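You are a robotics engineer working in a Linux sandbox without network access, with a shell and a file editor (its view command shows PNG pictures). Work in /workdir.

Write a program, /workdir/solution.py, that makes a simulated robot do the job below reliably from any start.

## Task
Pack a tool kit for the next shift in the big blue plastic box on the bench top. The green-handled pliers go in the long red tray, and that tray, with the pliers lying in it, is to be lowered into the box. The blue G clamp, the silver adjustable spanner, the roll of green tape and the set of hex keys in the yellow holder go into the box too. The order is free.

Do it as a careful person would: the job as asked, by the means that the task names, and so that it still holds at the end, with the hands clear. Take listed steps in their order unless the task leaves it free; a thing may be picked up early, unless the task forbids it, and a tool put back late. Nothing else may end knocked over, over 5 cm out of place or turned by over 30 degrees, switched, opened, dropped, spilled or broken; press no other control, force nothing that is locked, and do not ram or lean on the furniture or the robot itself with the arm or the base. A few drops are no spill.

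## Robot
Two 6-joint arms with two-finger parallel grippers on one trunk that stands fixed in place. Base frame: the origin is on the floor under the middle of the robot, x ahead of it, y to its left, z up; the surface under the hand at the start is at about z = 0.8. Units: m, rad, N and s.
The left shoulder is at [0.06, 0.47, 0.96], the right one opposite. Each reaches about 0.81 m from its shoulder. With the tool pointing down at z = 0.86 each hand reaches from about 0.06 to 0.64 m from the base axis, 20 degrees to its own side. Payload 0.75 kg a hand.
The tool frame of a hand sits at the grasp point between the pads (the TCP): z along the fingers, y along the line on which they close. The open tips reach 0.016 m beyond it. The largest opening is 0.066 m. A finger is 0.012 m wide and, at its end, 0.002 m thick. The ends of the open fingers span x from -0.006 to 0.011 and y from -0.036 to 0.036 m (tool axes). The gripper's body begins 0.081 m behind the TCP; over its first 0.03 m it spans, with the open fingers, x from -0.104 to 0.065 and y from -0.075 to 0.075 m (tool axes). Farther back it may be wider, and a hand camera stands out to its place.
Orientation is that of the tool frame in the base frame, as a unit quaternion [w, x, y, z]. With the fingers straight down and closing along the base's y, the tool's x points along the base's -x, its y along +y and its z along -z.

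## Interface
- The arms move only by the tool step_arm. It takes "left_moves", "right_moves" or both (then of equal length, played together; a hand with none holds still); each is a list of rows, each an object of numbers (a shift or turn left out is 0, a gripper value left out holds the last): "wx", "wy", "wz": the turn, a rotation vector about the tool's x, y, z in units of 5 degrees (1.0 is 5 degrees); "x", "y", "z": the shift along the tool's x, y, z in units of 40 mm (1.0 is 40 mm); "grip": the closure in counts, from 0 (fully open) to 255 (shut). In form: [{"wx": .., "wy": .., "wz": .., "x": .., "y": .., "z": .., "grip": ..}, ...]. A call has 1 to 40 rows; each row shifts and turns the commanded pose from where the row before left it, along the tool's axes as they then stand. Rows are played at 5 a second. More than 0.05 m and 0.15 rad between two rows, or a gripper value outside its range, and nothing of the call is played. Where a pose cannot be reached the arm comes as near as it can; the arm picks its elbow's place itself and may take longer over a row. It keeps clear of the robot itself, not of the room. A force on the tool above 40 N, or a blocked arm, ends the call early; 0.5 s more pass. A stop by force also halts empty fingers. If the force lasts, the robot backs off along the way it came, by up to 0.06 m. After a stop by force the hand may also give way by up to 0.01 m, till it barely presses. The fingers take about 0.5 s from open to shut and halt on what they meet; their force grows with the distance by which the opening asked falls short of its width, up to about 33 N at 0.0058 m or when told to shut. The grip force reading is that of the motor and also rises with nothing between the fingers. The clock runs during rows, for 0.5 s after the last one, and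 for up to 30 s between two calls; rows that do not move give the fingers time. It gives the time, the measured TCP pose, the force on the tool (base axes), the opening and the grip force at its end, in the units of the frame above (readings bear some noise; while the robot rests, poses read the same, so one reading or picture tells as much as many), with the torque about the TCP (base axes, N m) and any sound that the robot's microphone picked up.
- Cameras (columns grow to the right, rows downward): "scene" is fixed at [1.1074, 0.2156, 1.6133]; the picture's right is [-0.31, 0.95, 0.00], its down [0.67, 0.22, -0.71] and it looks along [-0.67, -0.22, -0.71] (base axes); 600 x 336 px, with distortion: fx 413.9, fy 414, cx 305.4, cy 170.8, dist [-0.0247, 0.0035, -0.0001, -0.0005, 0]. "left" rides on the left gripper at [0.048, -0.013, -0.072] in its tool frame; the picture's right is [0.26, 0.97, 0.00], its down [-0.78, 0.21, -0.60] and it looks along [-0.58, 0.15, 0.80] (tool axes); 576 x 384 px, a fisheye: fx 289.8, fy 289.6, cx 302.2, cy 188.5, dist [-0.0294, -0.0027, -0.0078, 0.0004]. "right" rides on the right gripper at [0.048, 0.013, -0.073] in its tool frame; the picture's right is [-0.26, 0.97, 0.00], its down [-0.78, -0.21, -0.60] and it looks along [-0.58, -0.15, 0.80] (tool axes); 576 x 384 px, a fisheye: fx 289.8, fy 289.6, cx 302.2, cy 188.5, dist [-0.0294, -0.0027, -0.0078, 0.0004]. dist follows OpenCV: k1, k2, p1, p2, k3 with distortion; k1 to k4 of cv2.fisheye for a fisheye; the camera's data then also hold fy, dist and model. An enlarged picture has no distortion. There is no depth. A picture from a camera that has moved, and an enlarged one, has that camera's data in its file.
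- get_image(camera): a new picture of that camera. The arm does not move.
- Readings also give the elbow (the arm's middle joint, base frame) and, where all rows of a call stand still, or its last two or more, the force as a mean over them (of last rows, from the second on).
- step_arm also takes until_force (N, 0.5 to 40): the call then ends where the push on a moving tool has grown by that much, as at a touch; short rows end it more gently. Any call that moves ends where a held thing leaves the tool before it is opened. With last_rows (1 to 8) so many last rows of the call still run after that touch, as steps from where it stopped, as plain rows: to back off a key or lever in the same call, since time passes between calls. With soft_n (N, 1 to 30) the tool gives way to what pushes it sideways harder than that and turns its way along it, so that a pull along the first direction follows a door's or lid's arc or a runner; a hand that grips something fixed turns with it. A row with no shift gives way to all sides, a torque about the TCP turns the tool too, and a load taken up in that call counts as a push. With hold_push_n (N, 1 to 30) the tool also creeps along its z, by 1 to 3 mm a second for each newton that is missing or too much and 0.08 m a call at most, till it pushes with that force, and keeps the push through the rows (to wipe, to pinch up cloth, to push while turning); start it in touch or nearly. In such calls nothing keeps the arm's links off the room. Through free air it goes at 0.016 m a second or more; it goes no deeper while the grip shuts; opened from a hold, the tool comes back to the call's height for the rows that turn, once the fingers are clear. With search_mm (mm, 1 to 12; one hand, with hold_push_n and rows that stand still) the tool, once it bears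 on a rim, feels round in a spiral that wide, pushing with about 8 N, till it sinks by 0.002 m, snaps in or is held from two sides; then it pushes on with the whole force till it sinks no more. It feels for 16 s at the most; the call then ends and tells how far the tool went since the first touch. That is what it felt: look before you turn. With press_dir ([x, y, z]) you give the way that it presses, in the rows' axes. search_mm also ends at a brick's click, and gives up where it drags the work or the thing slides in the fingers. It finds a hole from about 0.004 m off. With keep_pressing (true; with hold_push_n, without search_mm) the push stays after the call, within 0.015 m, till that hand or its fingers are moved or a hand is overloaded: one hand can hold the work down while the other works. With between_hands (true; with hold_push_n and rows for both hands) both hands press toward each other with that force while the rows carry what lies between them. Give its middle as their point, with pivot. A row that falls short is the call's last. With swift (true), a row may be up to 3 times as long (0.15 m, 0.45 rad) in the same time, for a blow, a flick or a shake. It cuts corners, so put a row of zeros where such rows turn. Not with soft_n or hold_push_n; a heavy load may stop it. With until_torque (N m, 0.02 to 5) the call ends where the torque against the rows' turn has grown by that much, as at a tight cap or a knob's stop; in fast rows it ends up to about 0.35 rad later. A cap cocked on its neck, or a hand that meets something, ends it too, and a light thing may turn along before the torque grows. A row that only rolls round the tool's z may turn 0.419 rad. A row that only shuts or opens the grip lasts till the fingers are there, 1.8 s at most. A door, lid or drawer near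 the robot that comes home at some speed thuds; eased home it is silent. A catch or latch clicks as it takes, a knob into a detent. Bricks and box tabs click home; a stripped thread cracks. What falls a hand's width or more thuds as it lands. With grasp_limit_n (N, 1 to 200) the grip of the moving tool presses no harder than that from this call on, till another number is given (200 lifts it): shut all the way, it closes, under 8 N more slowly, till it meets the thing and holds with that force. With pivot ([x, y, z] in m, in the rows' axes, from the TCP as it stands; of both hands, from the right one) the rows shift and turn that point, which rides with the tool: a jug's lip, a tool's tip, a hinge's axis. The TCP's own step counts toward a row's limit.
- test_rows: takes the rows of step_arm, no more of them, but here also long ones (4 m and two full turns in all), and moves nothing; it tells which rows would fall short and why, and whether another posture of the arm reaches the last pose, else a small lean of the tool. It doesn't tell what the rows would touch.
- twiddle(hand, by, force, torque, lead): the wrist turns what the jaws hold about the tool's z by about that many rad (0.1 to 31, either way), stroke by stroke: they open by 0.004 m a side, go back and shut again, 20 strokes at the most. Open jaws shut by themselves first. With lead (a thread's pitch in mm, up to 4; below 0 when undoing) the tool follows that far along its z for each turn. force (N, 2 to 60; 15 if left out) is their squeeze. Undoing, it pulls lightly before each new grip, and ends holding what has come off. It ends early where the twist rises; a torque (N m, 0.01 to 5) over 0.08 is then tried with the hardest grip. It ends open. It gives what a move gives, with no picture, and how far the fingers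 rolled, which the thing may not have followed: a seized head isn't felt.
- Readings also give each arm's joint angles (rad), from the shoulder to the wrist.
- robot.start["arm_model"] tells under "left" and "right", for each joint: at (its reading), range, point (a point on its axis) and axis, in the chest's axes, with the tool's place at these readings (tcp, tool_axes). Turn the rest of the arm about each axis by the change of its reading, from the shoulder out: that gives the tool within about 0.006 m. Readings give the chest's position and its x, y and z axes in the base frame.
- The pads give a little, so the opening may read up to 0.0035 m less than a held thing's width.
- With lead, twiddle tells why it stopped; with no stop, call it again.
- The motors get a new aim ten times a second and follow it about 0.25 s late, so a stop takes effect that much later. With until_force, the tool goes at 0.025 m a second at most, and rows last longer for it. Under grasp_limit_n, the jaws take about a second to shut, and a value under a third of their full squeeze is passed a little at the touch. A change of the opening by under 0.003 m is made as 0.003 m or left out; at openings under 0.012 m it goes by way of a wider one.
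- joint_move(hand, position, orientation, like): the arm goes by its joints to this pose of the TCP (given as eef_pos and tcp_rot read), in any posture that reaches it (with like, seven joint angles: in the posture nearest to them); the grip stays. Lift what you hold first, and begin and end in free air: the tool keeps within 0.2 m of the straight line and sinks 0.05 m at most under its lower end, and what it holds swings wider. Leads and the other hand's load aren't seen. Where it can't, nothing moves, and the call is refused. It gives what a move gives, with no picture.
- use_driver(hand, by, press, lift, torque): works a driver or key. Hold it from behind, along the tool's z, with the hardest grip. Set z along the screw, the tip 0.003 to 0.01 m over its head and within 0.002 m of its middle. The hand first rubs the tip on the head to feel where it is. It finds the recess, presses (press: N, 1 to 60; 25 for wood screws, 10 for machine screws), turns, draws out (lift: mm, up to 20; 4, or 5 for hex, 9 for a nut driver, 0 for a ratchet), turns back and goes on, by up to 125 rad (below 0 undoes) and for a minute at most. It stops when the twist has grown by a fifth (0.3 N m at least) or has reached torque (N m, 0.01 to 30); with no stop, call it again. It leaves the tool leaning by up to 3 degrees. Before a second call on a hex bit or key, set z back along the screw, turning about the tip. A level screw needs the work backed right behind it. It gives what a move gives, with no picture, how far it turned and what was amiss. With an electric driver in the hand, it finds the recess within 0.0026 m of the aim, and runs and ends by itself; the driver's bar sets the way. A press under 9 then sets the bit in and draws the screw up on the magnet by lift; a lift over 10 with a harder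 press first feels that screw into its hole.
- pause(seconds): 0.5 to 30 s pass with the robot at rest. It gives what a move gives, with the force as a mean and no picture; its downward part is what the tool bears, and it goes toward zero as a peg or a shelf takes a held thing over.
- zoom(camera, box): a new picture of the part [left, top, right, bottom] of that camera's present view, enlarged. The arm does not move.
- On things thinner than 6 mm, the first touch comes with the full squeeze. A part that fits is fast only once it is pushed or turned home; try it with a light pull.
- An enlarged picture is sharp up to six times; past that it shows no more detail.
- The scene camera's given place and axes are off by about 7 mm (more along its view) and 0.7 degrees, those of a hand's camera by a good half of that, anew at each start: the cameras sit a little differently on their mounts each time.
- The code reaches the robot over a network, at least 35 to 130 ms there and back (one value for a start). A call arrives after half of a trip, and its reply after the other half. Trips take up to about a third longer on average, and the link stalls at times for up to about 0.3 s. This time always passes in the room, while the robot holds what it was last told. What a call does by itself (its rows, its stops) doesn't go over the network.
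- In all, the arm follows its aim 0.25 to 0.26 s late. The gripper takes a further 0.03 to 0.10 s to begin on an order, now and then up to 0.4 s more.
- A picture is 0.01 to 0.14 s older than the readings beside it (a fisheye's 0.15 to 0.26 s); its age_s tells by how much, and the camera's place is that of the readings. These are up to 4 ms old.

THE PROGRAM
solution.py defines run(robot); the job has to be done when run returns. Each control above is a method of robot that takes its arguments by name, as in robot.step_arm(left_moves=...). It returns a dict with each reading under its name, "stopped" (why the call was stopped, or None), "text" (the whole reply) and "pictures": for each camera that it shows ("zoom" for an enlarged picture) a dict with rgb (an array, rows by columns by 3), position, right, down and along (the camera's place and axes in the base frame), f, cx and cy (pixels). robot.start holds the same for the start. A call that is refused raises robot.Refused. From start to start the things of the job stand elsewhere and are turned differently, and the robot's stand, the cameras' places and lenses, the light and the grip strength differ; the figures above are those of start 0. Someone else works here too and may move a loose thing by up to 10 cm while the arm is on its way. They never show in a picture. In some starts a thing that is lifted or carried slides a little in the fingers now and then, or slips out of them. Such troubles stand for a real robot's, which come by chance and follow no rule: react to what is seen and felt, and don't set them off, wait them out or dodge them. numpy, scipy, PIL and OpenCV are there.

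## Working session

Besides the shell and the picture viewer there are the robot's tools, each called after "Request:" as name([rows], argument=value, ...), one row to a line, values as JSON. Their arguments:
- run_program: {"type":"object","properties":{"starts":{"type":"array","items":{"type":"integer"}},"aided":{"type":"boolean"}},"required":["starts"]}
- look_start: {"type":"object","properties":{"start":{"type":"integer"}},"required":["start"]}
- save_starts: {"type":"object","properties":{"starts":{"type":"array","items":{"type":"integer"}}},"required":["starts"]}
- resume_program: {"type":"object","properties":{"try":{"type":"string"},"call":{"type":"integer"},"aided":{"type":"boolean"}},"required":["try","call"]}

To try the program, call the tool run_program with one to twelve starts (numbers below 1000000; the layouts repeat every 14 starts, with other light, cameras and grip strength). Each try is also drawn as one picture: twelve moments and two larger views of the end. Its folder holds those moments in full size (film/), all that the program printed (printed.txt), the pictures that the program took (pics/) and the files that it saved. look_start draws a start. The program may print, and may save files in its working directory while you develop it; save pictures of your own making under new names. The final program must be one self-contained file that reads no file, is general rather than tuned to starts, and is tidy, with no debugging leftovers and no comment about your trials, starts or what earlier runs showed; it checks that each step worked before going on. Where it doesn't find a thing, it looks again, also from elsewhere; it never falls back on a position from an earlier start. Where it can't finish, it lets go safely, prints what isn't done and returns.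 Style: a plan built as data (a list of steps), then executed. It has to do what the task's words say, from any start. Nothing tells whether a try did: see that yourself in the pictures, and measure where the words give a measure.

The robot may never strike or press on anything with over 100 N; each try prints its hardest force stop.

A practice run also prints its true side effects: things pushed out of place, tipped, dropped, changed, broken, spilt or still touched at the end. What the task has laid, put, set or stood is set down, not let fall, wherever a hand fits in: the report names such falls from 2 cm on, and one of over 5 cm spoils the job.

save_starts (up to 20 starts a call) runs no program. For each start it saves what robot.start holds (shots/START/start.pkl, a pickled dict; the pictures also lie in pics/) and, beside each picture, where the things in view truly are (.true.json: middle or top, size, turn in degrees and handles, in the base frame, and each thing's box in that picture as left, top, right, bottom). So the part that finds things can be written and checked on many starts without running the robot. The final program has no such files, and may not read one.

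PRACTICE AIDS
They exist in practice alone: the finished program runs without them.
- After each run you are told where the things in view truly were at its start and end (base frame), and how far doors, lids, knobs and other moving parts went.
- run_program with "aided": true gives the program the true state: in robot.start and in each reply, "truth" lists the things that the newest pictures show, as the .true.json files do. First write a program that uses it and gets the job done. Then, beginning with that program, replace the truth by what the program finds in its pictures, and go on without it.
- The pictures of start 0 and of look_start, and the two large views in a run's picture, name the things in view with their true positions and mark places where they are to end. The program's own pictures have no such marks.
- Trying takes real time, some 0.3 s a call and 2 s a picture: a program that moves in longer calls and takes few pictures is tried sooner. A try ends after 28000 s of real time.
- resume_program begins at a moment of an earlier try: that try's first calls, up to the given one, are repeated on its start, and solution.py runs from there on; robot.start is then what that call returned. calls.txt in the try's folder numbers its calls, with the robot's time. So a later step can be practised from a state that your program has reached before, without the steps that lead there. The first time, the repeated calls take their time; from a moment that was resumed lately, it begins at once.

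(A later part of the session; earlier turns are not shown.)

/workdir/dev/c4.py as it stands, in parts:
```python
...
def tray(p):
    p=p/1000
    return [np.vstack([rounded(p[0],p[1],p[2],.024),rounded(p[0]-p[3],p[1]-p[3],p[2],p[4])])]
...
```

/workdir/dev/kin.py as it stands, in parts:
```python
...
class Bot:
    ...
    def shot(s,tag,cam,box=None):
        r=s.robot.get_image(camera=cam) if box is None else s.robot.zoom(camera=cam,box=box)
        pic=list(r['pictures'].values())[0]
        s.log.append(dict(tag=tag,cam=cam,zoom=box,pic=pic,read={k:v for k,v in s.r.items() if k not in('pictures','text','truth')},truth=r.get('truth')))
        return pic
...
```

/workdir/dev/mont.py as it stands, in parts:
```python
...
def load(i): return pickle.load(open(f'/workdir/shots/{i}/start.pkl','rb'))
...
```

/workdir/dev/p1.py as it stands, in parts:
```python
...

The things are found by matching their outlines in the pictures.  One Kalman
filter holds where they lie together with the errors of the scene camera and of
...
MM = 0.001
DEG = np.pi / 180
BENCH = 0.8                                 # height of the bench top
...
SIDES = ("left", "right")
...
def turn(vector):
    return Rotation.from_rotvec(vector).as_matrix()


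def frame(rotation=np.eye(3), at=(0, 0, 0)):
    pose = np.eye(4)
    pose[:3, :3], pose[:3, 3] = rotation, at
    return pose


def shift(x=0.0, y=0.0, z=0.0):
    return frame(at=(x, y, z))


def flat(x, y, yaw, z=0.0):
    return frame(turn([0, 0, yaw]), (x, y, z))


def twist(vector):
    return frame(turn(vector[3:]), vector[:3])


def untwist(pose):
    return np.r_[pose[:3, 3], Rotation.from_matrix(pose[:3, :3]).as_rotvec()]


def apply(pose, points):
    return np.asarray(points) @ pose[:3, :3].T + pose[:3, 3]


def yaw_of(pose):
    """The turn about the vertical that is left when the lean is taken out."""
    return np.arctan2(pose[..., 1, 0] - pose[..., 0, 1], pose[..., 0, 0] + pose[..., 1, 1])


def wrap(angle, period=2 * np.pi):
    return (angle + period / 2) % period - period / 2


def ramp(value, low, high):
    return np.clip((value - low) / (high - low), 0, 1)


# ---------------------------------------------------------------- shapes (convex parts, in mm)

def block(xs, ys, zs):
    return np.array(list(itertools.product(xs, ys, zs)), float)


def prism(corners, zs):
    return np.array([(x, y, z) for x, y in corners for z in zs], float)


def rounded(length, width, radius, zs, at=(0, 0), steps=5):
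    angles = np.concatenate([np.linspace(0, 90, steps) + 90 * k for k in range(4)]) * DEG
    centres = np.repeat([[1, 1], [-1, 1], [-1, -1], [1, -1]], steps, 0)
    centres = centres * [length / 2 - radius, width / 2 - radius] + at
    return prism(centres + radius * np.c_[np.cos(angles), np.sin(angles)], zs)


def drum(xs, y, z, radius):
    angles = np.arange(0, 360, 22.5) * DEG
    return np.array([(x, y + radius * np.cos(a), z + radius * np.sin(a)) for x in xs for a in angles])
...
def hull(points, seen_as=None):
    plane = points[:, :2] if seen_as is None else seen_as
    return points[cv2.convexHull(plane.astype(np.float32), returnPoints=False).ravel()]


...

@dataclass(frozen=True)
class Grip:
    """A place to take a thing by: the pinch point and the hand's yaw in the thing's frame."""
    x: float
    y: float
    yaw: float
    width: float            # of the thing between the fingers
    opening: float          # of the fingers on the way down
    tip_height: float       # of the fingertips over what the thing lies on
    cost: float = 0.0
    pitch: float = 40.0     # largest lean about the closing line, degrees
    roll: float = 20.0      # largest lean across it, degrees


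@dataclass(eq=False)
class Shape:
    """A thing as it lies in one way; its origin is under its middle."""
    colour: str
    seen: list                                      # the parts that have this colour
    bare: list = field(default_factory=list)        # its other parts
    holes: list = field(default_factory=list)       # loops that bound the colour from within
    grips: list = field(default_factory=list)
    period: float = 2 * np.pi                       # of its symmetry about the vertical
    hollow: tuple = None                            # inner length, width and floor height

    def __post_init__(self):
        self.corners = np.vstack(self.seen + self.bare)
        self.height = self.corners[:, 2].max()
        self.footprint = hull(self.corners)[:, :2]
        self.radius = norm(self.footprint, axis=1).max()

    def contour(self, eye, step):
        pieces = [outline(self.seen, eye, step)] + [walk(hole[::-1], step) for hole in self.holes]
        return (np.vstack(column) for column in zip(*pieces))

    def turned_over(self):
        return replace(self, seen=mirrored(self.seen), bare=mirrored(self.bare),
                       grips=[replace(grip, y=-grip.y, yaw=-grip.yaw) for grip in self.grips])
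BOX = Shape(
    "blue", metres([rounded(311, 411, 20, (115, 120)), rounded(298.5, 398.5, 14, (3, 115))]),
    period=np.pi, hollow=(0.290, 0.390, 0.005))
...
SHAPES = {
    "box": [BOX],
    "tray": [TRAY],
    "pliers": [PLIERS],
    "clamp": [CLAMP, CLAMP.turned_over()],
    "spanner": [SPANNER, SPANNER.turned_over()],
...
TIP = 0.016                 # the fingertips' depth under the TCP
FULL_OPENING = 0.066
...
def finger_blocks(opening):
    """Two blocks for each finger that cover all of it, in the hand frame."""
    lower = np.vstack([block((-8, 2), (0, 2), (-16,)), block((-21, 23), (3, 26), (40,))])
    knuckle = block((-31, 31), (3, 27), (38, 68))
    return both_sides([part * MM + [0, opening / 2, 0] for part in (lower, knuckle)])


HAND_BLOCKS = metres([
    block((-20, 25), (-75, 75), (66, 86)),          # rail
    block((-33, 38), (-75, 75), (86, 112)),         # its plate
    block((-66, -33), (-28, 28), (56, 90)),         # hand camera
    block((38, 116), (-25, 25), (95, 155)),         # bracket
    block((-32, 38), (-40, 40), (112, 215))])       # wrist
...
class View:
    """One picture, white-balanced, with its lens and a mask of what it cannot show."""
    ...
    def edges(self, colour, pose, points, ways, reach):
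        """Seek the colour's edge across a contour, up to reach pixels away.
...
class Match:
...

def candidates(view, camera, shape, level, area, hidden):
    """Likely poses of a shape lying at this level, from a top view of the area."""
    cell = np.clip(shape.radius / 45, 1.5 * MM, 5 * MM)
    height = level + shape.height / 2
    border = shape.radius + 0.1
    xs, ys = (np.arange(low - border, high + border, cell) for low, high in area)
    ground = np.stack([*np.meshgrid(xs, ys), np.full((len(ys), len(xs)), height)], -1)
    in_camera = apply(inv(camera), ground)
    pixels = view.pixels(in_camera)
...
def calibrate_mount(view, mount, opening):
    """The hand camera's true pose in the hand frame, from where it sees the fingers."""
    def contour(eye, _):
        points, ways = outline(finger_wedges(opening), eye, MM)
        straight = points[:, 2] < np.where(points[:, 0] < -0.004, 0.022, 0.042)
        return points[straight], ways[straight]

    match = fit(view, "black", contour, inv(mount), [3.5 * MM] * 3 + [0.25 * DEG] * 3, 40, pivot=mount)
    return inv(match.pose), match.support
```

View /workdir/dev/t.png

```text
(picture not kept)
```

```bash
cd /workdir/dev; python - <<'E'
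import pickle,json,numpy as np
for st in (0,1,2,3,14,15):
    s=pickle.load(open(f'/workdir/shots/{st}/start.pkl','rb'))
    print(st,[k for k in s if 'chest' in k],s['chest position'],s['arm_model']['left']['point'][1],s['arm_model']['right']['point'][1],s['left_eef_pos'],s['right_eef_pos'])
    T=json.load(open(f'/workdir/shots/{st}/pics/000_scene.true.json'))['things']
    print('   ',[(t['name'][:5],t['centre'][:2],t['yaw']) for t in T])
print(list(s.keys()))
E
cat ../runs/003_start0/printed.txt | tail -30; ls ../runs/003_start0
```

```text
0 ['chest position', 'chest axes'] [0.0001, -0.0002, 0.96] [0.06, 0.47, 0.0] [0.06, -0.47, 0.0] [0.2821, 0.0687, 1.1054] [0.2586, -0.1318, 1.1069]
    [('plier', [0.38, 0.388], 123.0), ('pin t', [0.538, 0.212], -174.0), ('parts', [0.44, -0.05], -90.0), ('g cla', [0.415, -0.331], 5.0), ('adjus', [0.464, -0.45], -170.0), ('insul', [0.66, -0.322], 139.0), ('hex k', [0.601, 0.332], -39.0)]
1 ['chest position', 'chest axes'] [-0.0002, 0.0001, 0.96] [0.06, 0.47, 0.0] [0.06, -0.47, 0.0] [0.3084, 0.1754, 1.1069] [0.2843, -0.0598, 1.1052]
    [('plier', [0.316, 0.437], 178.0), ('pin t', [0.404, 0.348], -8.0), ('parts', [0.442, 0.067], -1.0), ('g cla', [0.447, -0.216], -6.0), ('adjus', [0.461, -0.373], 157.0), ('insul', [0.702, -0.161], 83.0), ('hex k', [0.675, 0.278], 3.0)]
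2 ['chest position', 'chest axes'] [0.0001, 0.0001, 0.96] [0.06, 0.47, 0.0] [0.06, -0.47, 0.0] [0.2675, 0.1129, 1.1062] [0.2663, -0.1163, 1.106]
    [('plier', [0.349, 0.45], 26.0), ('pin t', [0.456, 0.314], 7.0), ('parts', [0.48, 0.0], -90.0), ('g cla', [0.453, -0.276], -24.0), ('adjus', [0.402, -0.443], -26.0), ('insul', [0.622, -0.382], -172.0), ('hex k', [0.664, 0.295], 106.0)]
3 ['chest position', 'chest axes'] [-0.0002, 0.0, 0.96] [0.06, 0.47, 0.0] [0.06, -0.47, 0.0] [0.2623, 0.1247, 1.1065] [0.2704, -0.1034, 1.1063]
    [('plier', [0.453, 0.512], -101.0), ('pin t', [0.419, 0.267], 175.0), ('parts', [0.439, 0.011], -83.0), ('g cla', [0.476, -0.253], 174.0), ('adjus', [0.482, -0.469], -8.0), ('insul', [0.684, -0.221], -117.0), ('hex k', [0.695, 0.325], -23.0)]
14 ['chest position', 'chest axes'] [-0.0002, 0.0, 0.96] [0.06, 0.47, 0.0] [0.06, -0.47, 0.0] [0.2771, 0.0873, 1.1058] [0.311, -0.1708, 1.1068]
    [('plier', [0.38, 0.388], 123.0), ('pin t', [0.538, 0.212], -174.0), ('parts', [0.44, -0.05], -90.0), ('g cla', [0.415, -0.331], 5.0), ('adjus', [0.464, -0.45], -170.0), ('insul', [0.66, -0.322], 139.0), ('hex k', [0.601, 0.332], -39.0)]
15 ['chest position', 'chest axes'] [-0.0002, 0.0, 0.96] [0.06, 0.47, 0.0] [0.06, -0.47, 0.0] [0.2591, 0.1311, 1.1066] [0.2806, -0.0741, 1.105]
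    [('plier', [0.316, 0.437], 178.0), ('pin t', [0.404, 0.348], -8.0), ('parts', [0.442, 0.067], -1.0), ('g cla', [0.447, -0.216], -6.0), ('adjus', [0.461, -0.373], 157.0), ('insul', [0.702, -0.161], 83.0), ('hex k', [0.675, 0.278], 3.0)]
['stopped', 'text', 't', 'left_eef_pos', 'left_tcp_rot', 'left_contact_force', 'left_wrist_torque', 'left_width', 'left_gripper_force', 'left_joint angles', 'left_elbow', 'right_eef_pos', 'right_tcp_rot', 'right_contact_force', 'right_wrist_torque', 'right_width', 'right_gripper_force', 'right_joint angles', 'right_elbow', 'chest position', 'chest axes', 'pictures', 'arm_model']
left [0.28 0.42 1.08] err [0.3 1.3 0.2] [-0.2  0.   0. ] [0.211, -0.44, 0.0, 1.934, 0.005, 1.648, 0.211]
right [ 0.28 -0.42  1.08] err [ 1.3 -0.7 -0.2] [0.5 0.2 0. ] [0.213, -0.435, 0.0, 1.93, 0.007, 1.648, 0.213]
left [0.28 0.3  1.08] err [-5.4  2.   1.2] [ 0.1 -0.6  0.1] [0.668, -0.288, 0.0, 1.805, -0.007, 1.62, 0.67]
left [0.28 0.3  1.  ] err [ 1.7 -3.9  6.2] [-0.5 -0.8  0.1] [0.667, -0.246, 0.0, 2.018, -0.002, 1.354, 0.668]
left [0.36 0.25 1.  ] err [-0.7  3.4 -7.2] [0.2 0.4 0.1] [0.627, 0.063, 0.0, 1.721, 0.0, 1.368, 0.103]
left [0.45 0.28 1.  ] err [ 0.4 -1.9  1.8] [ 0.2  0.4 -0.2] [0.457, 0.272, 0.0, 1.403, -0.002, 1.473, -0.768]
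left [0.45 0.3  1.  ] err [  4.1  -2.4 -12. ] [0.8 1.1 0.2] [0.414, 0.272, 0.0, 1.45, -0.003, 1.443, -1.503]
left [0.35 0.12 1.  ] err [-3.6  4.4  9.6] [-0.5 -1.6 -0.1] [0.887, 0.297, 0.0, 1.342, -0.016, 1.478, 0.885]
left [0.35 0.   1.  ] err [ 3.9 -0.3  1.6] [ 0.   0.  -0.2] [1.012, 0.906, 0.0, 0.314, 0.0, 1.922, 1.007]
left [0.45 0.05 1.  ] err [-79.9 -41.3   0. ] [-0.1  0.1 46.7] [0.979, 0.927, 0.0, 0.278, 0.003, 1.936, 0.747]
left [0.45 0.05 1.  ] err [-54.2 -25.1  -0.5] [ -0.3  -0.3 -71.5] [0.923, 0.96, 0.0, 0.215, 0.003, 1.963, 1.248]
left [0.35 0.3  1.  ] err [-0.8 -3.5 -5.6] [0.6 0.9 0.2] [0.59, -0.244, 0.0, 2.093, -0.099, 0.974, 0.286]
left [0.35 0.3  1.  ] err [-2.8  4.7  4.9] [-1.  -0.9  0.2] [0.489, 0.136, 0.0, 1.618, 0.056, 1.712, 0.14]
left [0.28 0.3  1.  ] err [ 2.3 -1.4 -3.2] [0.8 0.9 0. ] [0.658, -0.218, 0.0, 2.023, -0.002, 1.358, 0.656]
left [0.28 0.42 1.08] err [-2.9 -0.1 -2.6] [-0.2  0.5  0. ] [0.222, -0.445, 0.0, 1.946, 0.005, 1.648, 0.22]
right [ 0.28 -0.3   1.08] err [-5.1 -3.2 -1.9] [-0.5 -0.6  0. ] [0.668, -0.288, 0.0, 1.815, -0.012, 1.613, 0.668]
right [ 0.28 -0.3   1.  ] err [3.  5.  4.9] [ 0.3 -0.8  0. ] [0.667, -0.239, 0.0, 2.014, -0.003, 1.353, 0.668]
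right [ 0.36 -0.25  1.  ] err [-0.1 -0.1 -3.8] [-0.2  0.8 -0.1] [0.63, 0.07, 0.0, 1.7, 0.005, 1.384, 0.106]
right [ 0.45 -0.28  1.  ] err [ 0.4  0.2 -1.5] [-0.2  0.   0. ] [0.454, 0.267, 0.0, 1.422, -0.002, 1.456, -0.771]
right [ 0.45 -0.3   1.  ] err [ 3.3  0.1 -9.3] [-0.3  1.4  0.2] [0.405, 0.267, 0.0, 1.449, 0.005, 1.45, -1.518]
right [ 0.35 -0.12  1.  ] err [-0.5 -2.7  7.7] [ 0.3 -1.5  0.1] [0.883, 0.312, 0.0, 1.325, -0.017, 1.484, 0.883]
right [ 0.35 -0.    1.  ] err [ 0.1 -0.6  0.3] [-0.3 -0.3 -0.3] [1.019, 0.857, 0.0, 0.414, -0.007, 1.874, 1.023]
right [ 0.45 -0.05  1.  ] err [-75.7  39.4   2.2] [  0.3  -0.3 -43.7] [0.972, 0.953, 0.0, 0.22, -0.003, 1.963, 0.686]
right [ 0.45 -0.05  1.  ] err [-51.9  23.4  -2.7] [ 0.   0.  73.8] [0.92, 0.965, 0.0, 0.211, 0.0, 1.965, 1.203]
right [ 0.35 -0.3   1.  ] err [-2.5 -1.3 -6.6] [-0.5  1.1 -0.5] [0.578, -0.255, 0.0, 2.105, -0.094, 0.974, 0.276]
right [ 0.35 -0.3   1.  ] err [-1.6 -0.3  6.5] [ 0.7 -1.   0.2] [0.501, 0.147, 0.0, 1.6, 0.054, 1.719, 0.145]
right [ 0.28 -0.3   1.  ] err [ 2.6  1.1 -3. ] [-0.3  1.  -0.2] [0.653, -0.222, 0.0, 2.025, 0.005, 1.358, 0.654]
right [ 0.28 -0.42  1.08] err [-0.9 -1.3 -4. ] [0.3 0.3 0.2] [0.213, -0.44, 0.0, 1.948, 0.007, 1.639, 0.209]
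calls.txt
film
film.png
log.pkl
pics
printed.txt
solution.py
```

```bash
cd /workdir/dev; python - <<'E'
s=open('p1.py').read()
a=s.index('@dataclass\nclass Match:'); b=s.index('def candidates(')
s=s[:a]+'''@dataclass
class Match:
    """A shape fitted into a picture."""
    pose: np.ndarray            # in the camera's frame
    noise: np.ndarray           # covariance of what the edges alone say, as a twist of that pose
    offset: np.ndarray          # the twist that they still ask for
    support: float              # share of the contour in view that lies on an edge
    in_view: float              # share of the contour that is in view

    @property
    def score(self):
        return self.support * min(self.in_view / 0.6, 1) ** 0.5


def fit(view, colour, contour, pose, covariance, reach, hidden=None, pivot=np.eye(4)):
    """Move a contour onto the picture's edges; covariance says how far it may shift and turn about pivot."""
    start, stiffness = pose, inv(covariance)
    for reach in [r for r in (40, 30, 22, 16, 11, 8, 6) if r <= reach] + [5, 4, 3, 3]:
        eye = inv(pose)[:3, 3]
        points, ways = contour(eye, max(1.5 * MM, 3 * norm(eye) / view.f))
        distance, found, in_view, gain = view.edges(colour, pose, points, ways, reach)
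        if hidden is not None:
            in_view &= ~hidden(apply(pose, points))
        found &= in_view
        gain = gain @ pivot[:3, :3]
        jacobian = np.c_[gain, np.cross(apply(inv(pivot), points), gain)]
        weight = found / (1 + (3 * distance / reach) ** 2) / 1.5 ** 2
        information, pull = jacobian.T @ (jacobian * weight[:, None]), jacobian.T @ (weight * distance)
        step = np.linalg.solve(information + stiffness, pull + stiffness @ untwist(inv(pose @ pivot) @ start @ pivot))
        pose = pose @ pivot @ twist(step) @ inv(pivot)
    slack = max(1.5, 1.2 * MM * view.f / norm(eye))
    support = (found & (np.abs(distance) < slack)).sum() / max(in_view.sum(), 1)
    noise = inv(information + np.eye(6))
    return Match(pose, noise, noise @ (pull - information @ step), support, in_view.mean())


'''+s[b:]
s=s.replace('''[3.5 * MM] * 3 + [0.25 * DEG] * 3, 40, pivot=mount)''','''spread(3.5, 3.5, 3.5, 0.25, 0.25, 0.25), 40, pivot=mount)''')
s=s.replace('''def ramp(value, low, high):
    return np.clip((value - low) / (high - low), 0, 1)
''','''def ramp(value, low, high):
    return np.clip((value - low) / (high - low), 0, 1)


def spread(*deviations):
    """The covariance of three shifts (mm) and three turns (degrees)."""
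    return np.diag((np.array(deviations) * np.repeat([MM, DEG], 3)) ** 2)


def nudge(pose, by):
    """The pose shifted, and turned about its own origin, along the base's axes."""
    return frame(by[:3, :3] @ pose[:3, :3], pose[:3, 3] + by[:3, 3])


HEADINGS = np.arange(0, 360, 15) * DEG
DIRECTIONS = np.c_[np.cos(HEADINGS), np.sin(HEADINGS)]
QUARTER = len(HEADINGS) // 4


def extents(points):
    """How far the points reach toward each of the HEADINGS."""
    return (points[:, :2] @ DIRECTIONS.T).max(0)
''')
s=s.replace('''        self.footprint = hull(self.corners)[:, :2]
        self.radius = norm(self.footprint, axis=1).max()
''','''        self.extents = extents(self.corners)
        self.radius = self.extents.max()
        self.prisms = [(extents(part), part[:, 2].max()) for part in self.seen + self.bare]

    def inset(self, points):
        """How far points lie within the inner walls of a hollow shape."""
        return (np.array(self.hollow[:2]) / 2 - np.abs(points[..., :2])).min(-1)

    def distance(self, points):
        """How near the points come to the shape, or to the walls of a hollow one."""
        along = points[:, :2] @ DIRECTIONS.T
        if self.hollow:
            return np.max([(along - self.extents).max(1), self.inset(points), points[:, 2] - self.height], 0).min()
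        return min(np.maximum((along - sides).max(1), points[:, 2] - top).min() for sides, top in self.prisms)

    def hides(self, points, eye):
        """Which points the walls of a hollow shape hide from an eye."""
        share = np.clip((self.height - points[:, 2:]) / np.maximum(eye[2] - points[:, 2:], MM), 0, 1)
        ray = points + (eye - points) * share * np.linspace(0.25, 1, 4)[:, None, None]
        blocked = (np.abs(ray[..., :2]) < self.extents[[0, QUARTER]] + 2 * MM).all(-1).any(0)
        return np.where(self.inset(points) > -2 * MM, self.inset(ray[-1]) < 0, blocked & (share[:, 0] > 0))
''')
open('p1.py','w').write(s)
E
cat > p2.py <<'E'


# ---------------------------------------------------------------- the map

LEVEL = spread(60, 60, 0.6, 0.3, 0.3, 40)       # a thing that lies flat, but anywhere
ASKEW = spread(60, 60, 12, 10, 10, 40)          # one that may lie on another
SURE, LIKELY = 0.72, 0.5                        # scores of a match


@dataclass(eq=False)
class Shot:
    """A view, with the sensor that took it and where that was said to be."""
    view: View
    sensor: str
    anchor: np.ndarray      # the scene camera's stated pose, or the hand's reading
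    mount: np.ndarray       # the camera in the anchor's frame


class Map:
    """Kalman filter over the poses of the things and the errors of the scene camera and the arms."""

    def __init__(self):
        names = ["scene", *SIDES, *SHAPES]
        self.slots = {name: np.arange(6 * k, 6 * k + 6) for k, name in enumerate(names)}
        self.poses = {name: np.eye(4) for name in names}
        self.shapes = {}                        # of the things whose place is known
        self.covariance = np.zeros((6 * len(names),) * 2)
        self.loosen("scene", spread(9, 9, 9, 0.7, 0.7, 0.7))
        for side in SIDES:
            self.loosen(side, spread(4, 4, 4, 2.5, 2.5, 2.5))

    def loosen(self, name, covariance):
        self.covariance[np.ix_(self.slots[name], self.slots[name])] += covariance

    def put(self, name, shape, pose, covariance):
        self.covariance[self.slots[name]] = self.covariance[:, self.slots[name]] = 0
        self.shapes[name], self.poses[name] = shape, pose
        self.loosen(name, covariance)

    def forget(self, name):
        self.shapes.pop(name, None)

    def camera(self, shot):
        return nudge(shot.anchor, self.poses[shot.sensor]) @ shot.mount

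    def within(self, pose, holder):
        """Whether a pose lies inside the walls of the box or the tray."""
        if holder not in self.shapes:
            return False
        shape, at = self.shapes[holder], (inv(self.poses[holder]) @ pose)[:3, 3]
        return shape.inset(at) > 0 and at[2] < shape.height

    def level(self, name, pose):
        """The height of what the named thing would lie on there."""
        for holder in ("tray", "box"):
            if name not in (holder, "box") and self.within(pose, holder):
                return self.poses[holder][2, 3] + self.shapes[holder].hollow[2]
        return BENCH

    def hidden(self, shot, name):
        """A test for points, in the camera's frame, that walls hide from it."""
        walls = [(self.shapes[holder], inv(self.poses[holder]) @ self.camera(shot))
                 for holder in ("box", "tray") if holder in self.shapes and name not in (holder, "box")]
        if not walls:
            return None
        return lambda points: np.any([shape.hides(apply(pose, points), pose[:3, 3]) for shape, pose in walls], 0)

    def sensitivity(self, shot, name):
        """How the thing's pose in the picture changes with each state of the filter."""
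        pose = self.poses[name]
        lever = pose[:3, 3] - shot.anchor[:3, 3]
        back = np.kron(np.eye(2), pose[:3, :3].T)
        carry = np.eye(6)
        carry[:3, 3:] = np.cross(np.eye(3), lever).T
        jacobian = np.zeros((6, len(self.covariance)))
        jacobian[:, self.slots[name]], jacobian[:, self.slots[shot.sensor]] = back, -back @ carry
        return jacobian

    def absorb(self, shot, name, match, gate=30):
        """Take in a match, unless it contradicts the map."""
        eye = inv(match.pose)[:3, 3]
        noise = 2 * match.noise + spread(0.6, 0.6, 0.6, 0.6, 0.6, 0.4)
        noise[:3, :3] += np.outer(eye, eye) * 0.007 ** 2
        before, change = dict(self.poses), np.zeros(len(self.covariance))
        for _ in range(3):
            jacobian = self.sensitivity(shot, name)
            miss = untwist(inv(self.poses[name]) @ self.camera(shot) @ match.pose) + match.offset + jacobian @ change
            weight = inv(jacobian @ self.covariance @ jacobian.T + noise)
            gain = self.covariance @ jacobian.T @ weight
            change = gain @ miss
            self.poses = {key: nudge(pose, twist(change[self.slots[key]])) for key, pose in before.items()}
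        if miss @ weight @ miss > gate:
            self.poses = before
            return False
        self.covariance -= gain @ jacobian @ self.covariance
        self.covariance = (self.covariance + self.covariance.T) / 2
        return True

    def adopt(self, shot, name, shape, match):
        """Take in a match as a fresh sighting, wherever the thing was thought to be."""
        pose = self.camera(shot) @ match.pose
        lying = flat(*pose[:2, 3], yaw_of(pose), self.level(name, pose))
        for covariance, gate in ((LEVEL, 30), (ASKEW, np.inf)):
            self.put(name, shape, lying, covariance)
            if self.absorb(shot, name, match, gate):
                return

    def track(self, shot, name):
        """Match a thing near where it is thought to be; gives the match if that holds."""
        shape, pose = self.shapes[name], inv(self.camera(shot)) @ self.poses[name]
        jacobian = self.sensitivity(shot, name)
        covariance = jacobian @ self.covariance @ jacobian.T + spread(2, 2, 2, 1, 1, 1)
        doubt = np.sqrt(np.diag(covariance))
        reach = 2.5 * (doubt[:3].max() + doubt[3:].max() * shape.radius) * shot.view.f / norm(pose[:3, 3])
        match = fit(shot.view, shape.colour, shape.contour, pose, covariance, reach, self.hidden(shot, name))
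        if match.support > SURE and match.in_view > 0.2 and self.absorb(shot, name, match):
            return match
        return None

    def seek(self, shot, name, area):
        """The shapes and matches by which a thing may show in an area, the best first."""
        camera, hidden, found = self.camera(shot), self.hidden(shot, name), []
        for shape in SHAPES[name]:
            for pose in candidates(shot.view, camera, shape, BENCH, area, hidden):
                pose[2, 3] = self.level(name, pose)
                match = fit(shot.view, shape.colour, shape.contour, inv(camera) @ pose,
                            spread(20, 20, 8, 2, 2, 9), 11, hidden)
                found.append((shape, match))
        return sorted(found, key=lambda item: -item[1].score)


def around(pose, reach):
    return tuple((centre - reach, centre + reach) for centre in pose[:2, 3])


# ---------------------------------------------------------------- the arms

UPRIGHT = np.diag([-1.0, 1, -1, 1])         # between the tool frame and the hand frame
UPPER_ARM, FOREARM, WRIST = 0.306, 0.300, 0.200
REACH = 0.592                               # from the shoulder to the wrist
CRUISE = BENCH + 0.19                       # height of the TCP on its way


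class Trouble(Exception):
    """A step did not go as planned."""


class Arm:
    """One arm, moved by the true poses of its hand."""

    def __init__(self, side, robot, chart):
        self.side, self.robot, self.chart = side, robot, chart
        self.reply = robot.start
        chest = frame(np.transpose(self.reply["chest axes"]), self.reply["chest position"])
        self.shoulder = apply(chest, self.reply["arm_model"][side]["point"][1])
        self.sign = 1 if side == "left" else -1
        self.home = flat(self.shoulder[0] + 0.22, self.shoulder[1] - 0.07 * self.sign, 0, BENCH + 0.27)
        self.mount = inv(self.reading) @ View(self.reply["pictures"][side]).stated
        self.mount[:3, 3] = (-0.048, -0.0128 * self.sign, 0.0725)

    @property
    def reading(self):
        w, *xyz = self.reply[self.side + "_tcp_rot"]
        return frame(Rotation.from_quat([*xyz, w]).as_matrix(), self.reply[self.side + "_eef_pos"]) @ UPRIGHT

    @property
    def pose(self):
        return nudge(self.reading, self.chart.poses[self.side])

    @property
    def width(self):
        return self.reply[self.side + "_width"]

    def as_read(self, poses):
        """The readings at which the hand truly has these poses."""
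        error, poses = self.chart.poses[self.side], np.array(poses)
        poses[..., :3, :3] = error[:3, :3].T @ poses[..., :3, :3]
        poses[..., :3, 3] -= error[:3, 3]
        return poses

    def span(self, readings):
        """From the shoulder to the wrist."""
        return readings[..., :3, 3] + WRIST * readings[..., :3, 2] - self.shoulder

    def strain(self, poses):
        """How hard these poses are on the arm's reach and its wrist; infinite if out of range."""
        readings = self.as_read(poses)
        span = self.span(readings)
        length = norm(span, axis=-1)
        cosine = (FOREARM ** 2 + length ** 2 - UPPER_ARM ** 2) / (2 * FOREARM * length)
        slope = np.arcsin(span[..., 2] / length) - np.arccos(np.clip(cosine, -1, 1))
        heading = np.arctan2(span[..., 1], span[..., 0])
        forearm = np.stack([np.cos(slope) * np.cos(heading), np.cos(slope) * np.sin(heading), np.sin(slope)], -1)
        x, y, z = np.moveaxis(np.einsum("...i,...ij->...j", forearm, readings[..., :3, :3]), -1, 0)
        pitch, roll = np.arccos(np.clip(-z, -1, 1)), np.abs(np.arctan2(y, x))
        cost = 2 * ramp(length, 0.55, REACH) ** 2 + ramp(roll, 60 * DEG, 140 * DEG) ** 2 + ramp(pitch, 1.8, 2.1)
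        possible = (0.17 < length) & (length < REACH) & (roll < 140 * DEG) & (0.35 < pitch) & (pitch < 2.1)
        return np.where(possible, cost, np.inf)

    def drawn_in(self, reading, reach=REACH):
        """The reading, moved level toward the shoulder as far as the arm's reach asks."""
        span = self.span(reading)
        excess = max(0, 1 - np.sqrt(max(reach ** 2 - span[2] ** 2, 0)) / norm(span[:2]))
        return shift(*(-excess * span[:2])) @ reading

    def line(self, start, goal, pace):
        """Readings from start to goal: straight, and turning the way that the wrist allows."""
        ends = []
        for reading in (start, goal):
            heading = np.arctan2(*self.span(reading)[1::-1])
            yaw = heading + wrap(yaw_of(reading) - heading)
            ends.append(np.r_[untwist(frame(turn([0, 0, -yaw]) @ reading[:3, :3], reading[:3, 3])), yaw])
        change = ends[1] - ends[0]
        count = int(max(norm(change[:3]) / pace, norm(change[3:]) / (4 * pace))) + 1
        between = [ends[0] + change * share for share in np.arange(1, count + 1) / count]
        return [self.drawn_in(frame(turn([0, 0, p[6]]) @ turn(p[3:6]), p[:3]), REACH + 0.003) for p in between]

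    def play(self, rows, **options):
        """Play rows; gives why they were stopped, if they were."""
        for first in range(0, len(rows), 40):
            before = self.reading
            self.reply = self.robot.step_arm(**{self.side + "_moves": rows[first:first + 40]}, **options)
            moved = untwist(inv(before) @ self.reading)
            self.chart.loosen(self.side, spread(3, 3, 3, 1, 1, 1) * (norm(moved[:3]) / 0.3 + norm(moved[3:]) / 1.5))
            if self.reply["stopped"]:
                return self.reply["stopped"]
        return None

    def move(self, *poses, pace=0.03, **options):
        """Go through the poses; gives why the arm was stopped, if it was."""
        path = [self.reading]
        for goal in self.as_read(poses):
            path += self.line(path[-1], goal, pace)
        steps = [untwist(UPRIGHT @ inv(a) @ b @ UPRIGHT) / np.repeat([0.04, 5 * DEG], 3) for a, b in zip(path, path[1:])]
        rows = [dict(zip(("x", "y", "z", "wx", "wy", "wz"), step.tolist())) for step in steps]
        return self.play(rows + [{}] * 2, **options)

    def go(self, *poses, **options):
        """Go through the poses in free air."""
        stopped = self.move(*poses, **options)
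        if stopped:
            raise Trouble(f"the {self.side} arm was stopped: {stopped}")

    def settle(self, goal, tolerance, tries=4, **options):
        """Go to a pose, and correct for the joints' friction until the hand is there."""
        for _ in range(tries):
            miss = untwist(inv(self.pose) @ goal)
            if norm(miss[:3]) < tolerance and norm(miss[3:]) < tolerance / 0.08:
                return
            self.go(goal, **options)

    def fingers(self, opening, **options):
        count = float(np.clip(255 * (1 - opening / FULL_OPENING), 0, 255))
        return self.play([{"grip": count}, {}], **options)


# ---------------------------------------------------------------- choosing grips and places

def wire(part, step=0.01):
    """Points along the edges of a block."""
    pairs = [(a, a | bit) for a in range(8) for bit in (1, 2, 4) if not a & bit]
    return np.vstack([np.linspace(part[a], part[b], int(norm(part[a] - part[b]) / step) + 2) for a, b in pairs])


BODY = np.vstack([wire(part) for part in HAND_BLOCKS])
PINCH = np.array([-0.003, 0, -0.012])       # where the fingers press, in the hand frame


def hand_points(opening):
    return np.vstack([BODY] + [wire(part, 0.006) for part in finger_blocks(opening)])


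def crowding(gap, least, wanted):
    """The cost of a gap: none if it is as wanted, infinite under the least."""
    return np.where(gap < least, np.inf, 3 * (1 - ramp(gap, least, wanted)) ** 2)


@dataclass(eq=False)
class Hold:
    """An arm's hand on a thing."""
    arm: Arm
    grip: Grip
    pose: np.ndarray        # of the hand in the thing's frame
    cost: float


def hand_on(grip, flip, pitch, roll):
    """The hand's pose in a thing's frame, at a grip and with a lean in degrees."""
    rotation = Rotation.from_euler("ZYX", [grip.yaw + flip, pitch * DEG, roll * DEG]).as_matrix()
    tips = block((-0.008, 0.002), (-grip.opening / 2, grip.opening / 2), (-TIP,)) @ rotation.T
    x, y, _ = rotation @ PINCH
    return frame(rotation, (grip.x - x, grip.y - y, grip.tip_height - tips[:, 2].min()))


def clearance_cost(chart, points, ignore):
    """The cost of how near points in the base frame come to the things."""
    cost = 0.0
    for name, shape in chart.shapes.items():
        near = apply(inv(chart.poses[name]), points)
        near = near[(near[:, 2] < shape.height + 0.04) & (norm(near[:, :2], axis=1) < shape.radius + 0.04)]
        if name not in ignore and len(near):
            cost += crowding(shape.distance(near), *((0.006, 0.03) if shape.height > 0.05 else (-0.002, 0.012)))
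    return cost


def holds_on(chart, arms, name, grips):
    """The ways in which the arms can take a thing where it lies, the easiest first."""
    lying, holds = chart.poses[name], []
    for grip in grips:
        points = hand_points(grip.opening)
        pitches = [p for p in (0, 10, -10, 18, -18, 25, -25, 32, -32, 38, -38, 44, -44) if abs(p) <= grip.pitch]
        rolls = [r for r in (0, 8, -8, 16, -16, 24, -24, 30, -30) if abs(r) <= grip.roll]
        for flip, pitch, roll in itertools.product((0, np.pi), pitches, rolls):
            pose = hand_on(grip, flip, pitch, roll)
            strains = [(arm, arm.strain(shift(z=0.03) @ lying @ pose)) for arm in arms]
            strains = [(arm, strain) for arm, strain in strains if np.isfinite(strain)]
            if strains:
                cost = grip.cost + (pitch / grip.pitch) ** 2 + 2 * abs(roll / max(grip.roll, 1))
                cost += crowding(apply(pose, BODY)[:, 2].min(), 0.008, 0.025)
                cost += clearance_cost(chart, apply(lying @ pose, points), [name])
                holds += [Hold(arm, grip, pose, cost + strain) for arm, strain in strains if np.isfinite(cost)]
    return sorted(holds, key=lambda hold: hold.cost)


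class Places:
    """Where on the box's floor a thing can be laid with one of its holds, in the box's frame."""

    def __init__(self, chart, shape, holds):
        length, width, floor = BOX.hollow
        walls = np.array([length, width, length, width]) / 2
        grid = [np.arange(-(size // 0.024), size // 0.024 + 1) * 0.012 for size in (length, width)]
        x, y, turns = (column.ravel() for column in np.meshgrid(*grid, np.arange(len(HEADINGS))))
        spun = (np.arange(len(HEADINGS)) - turns[:, None]) % len(HEADINGS)
        moved = np.c_[x, y] @ DIRECTIONS.T
        room = (walls - (shape.extents[spun] + moved)[:, ::QUARTER]).min(1)
        x, y, turns, spun, moved, room = (column[room > 0.008] for column in (x, y, turns, spun, moved, room))
        self.poses = np.array([flat(0, 0, yaw, floor) for yaw in HEADINGS])[turns]
        self.poses[:, 0, 3], self.poses[:, 1, 3] = x, y
        self.outlines = shape.extents[spun] + moved
        self.fingers = self.outlines.copy()
        self.costs, self.holds = np.full(len(x), np.inf), np.full(len(x), None)
        over_rim = shift(z=BOX.height + 0.01) @ chart.poses["box"] @ self.poses
        for hold in holds:
            points = apply(hold.pose, hand_points(hold.grip.width + 0.02))
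            low = extents(points[points[:, 2] < BOX.height + 0.012])
            gap = (walls - low[spun[:, ::QUARTER]] - moved[:, ::QUARTER]).min(1)
            costs = hold.cost + crowding(gap, 0.008, 0.035)
            better = np.flatnonzero(costs < self.costs)
            costs[better] += hold.arm.strain(over_rim[better] @ hold.pose)
            better = better[costs[better] < self.costs[better]]
            self.costs[better], self.holds[better] = costs[better], hold
            self.fingers[better] = extents(points[points[:, 2] < 0.03])[spun[better]] + moved[better]
        self.costs += crowding(room, 0.008, 0.03)
        keep = np.isfinite(self.costs)
        for column in ("poses", "outlines", "fingers", "costs", "holds"):
            setattr(self, column, getattr(self, column)[keep])

    def beside(self, outline_there):
        """What it costs at each place that something with these extents lies in the box."""
        opposite = np.roll(outline_there, 2 * QUARTER)
        gap = np.minimum((-self.outlines - opposite).max(1), (-self.fingers - opposite).max(1) + 0.005)
        return crowding(np.maximum(gap, 0), 0, 0.025) + 20 * ramp(-gap, -0.004, 0.004) + 300 * np.maximum(-gap, 0)

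    def best(self, there, count):
        """The cheapest places that differ from each other, with their costs."""
        costs = self.costs + sum(self.beside(outline_there) for outline_there in there)
        for _ in range(count):
            k = np.argmin(costs)
            if np.isfinite(costs[k]):
                yield k, costs[k]
            costs = np.where(np.abs(self.outlines - self.outlines[k]).max(1) < 0.03, np.inf, costs)


def arrange(places, there):
    """Lay out things in the box in their order; gives the first one's hold and pose in the box."""
    layouts = [(0.0, there, None)]
    for options in places:
        count = 8 if len(layouts) > 1 else 30
        layouts = sorted(((total + cost, taken + [options.outlines[k]], first or (options.holds[k], options.poses[k]))
                          for total, taken, first in layouts for k, cost in options.best(taken, count)),
                         key=lambda layout: layout[0])[:30]
    return layouts[0][2]
E
cat p1.py p2.py > main.py; python -c "import main"
```

```text
(no output)
```

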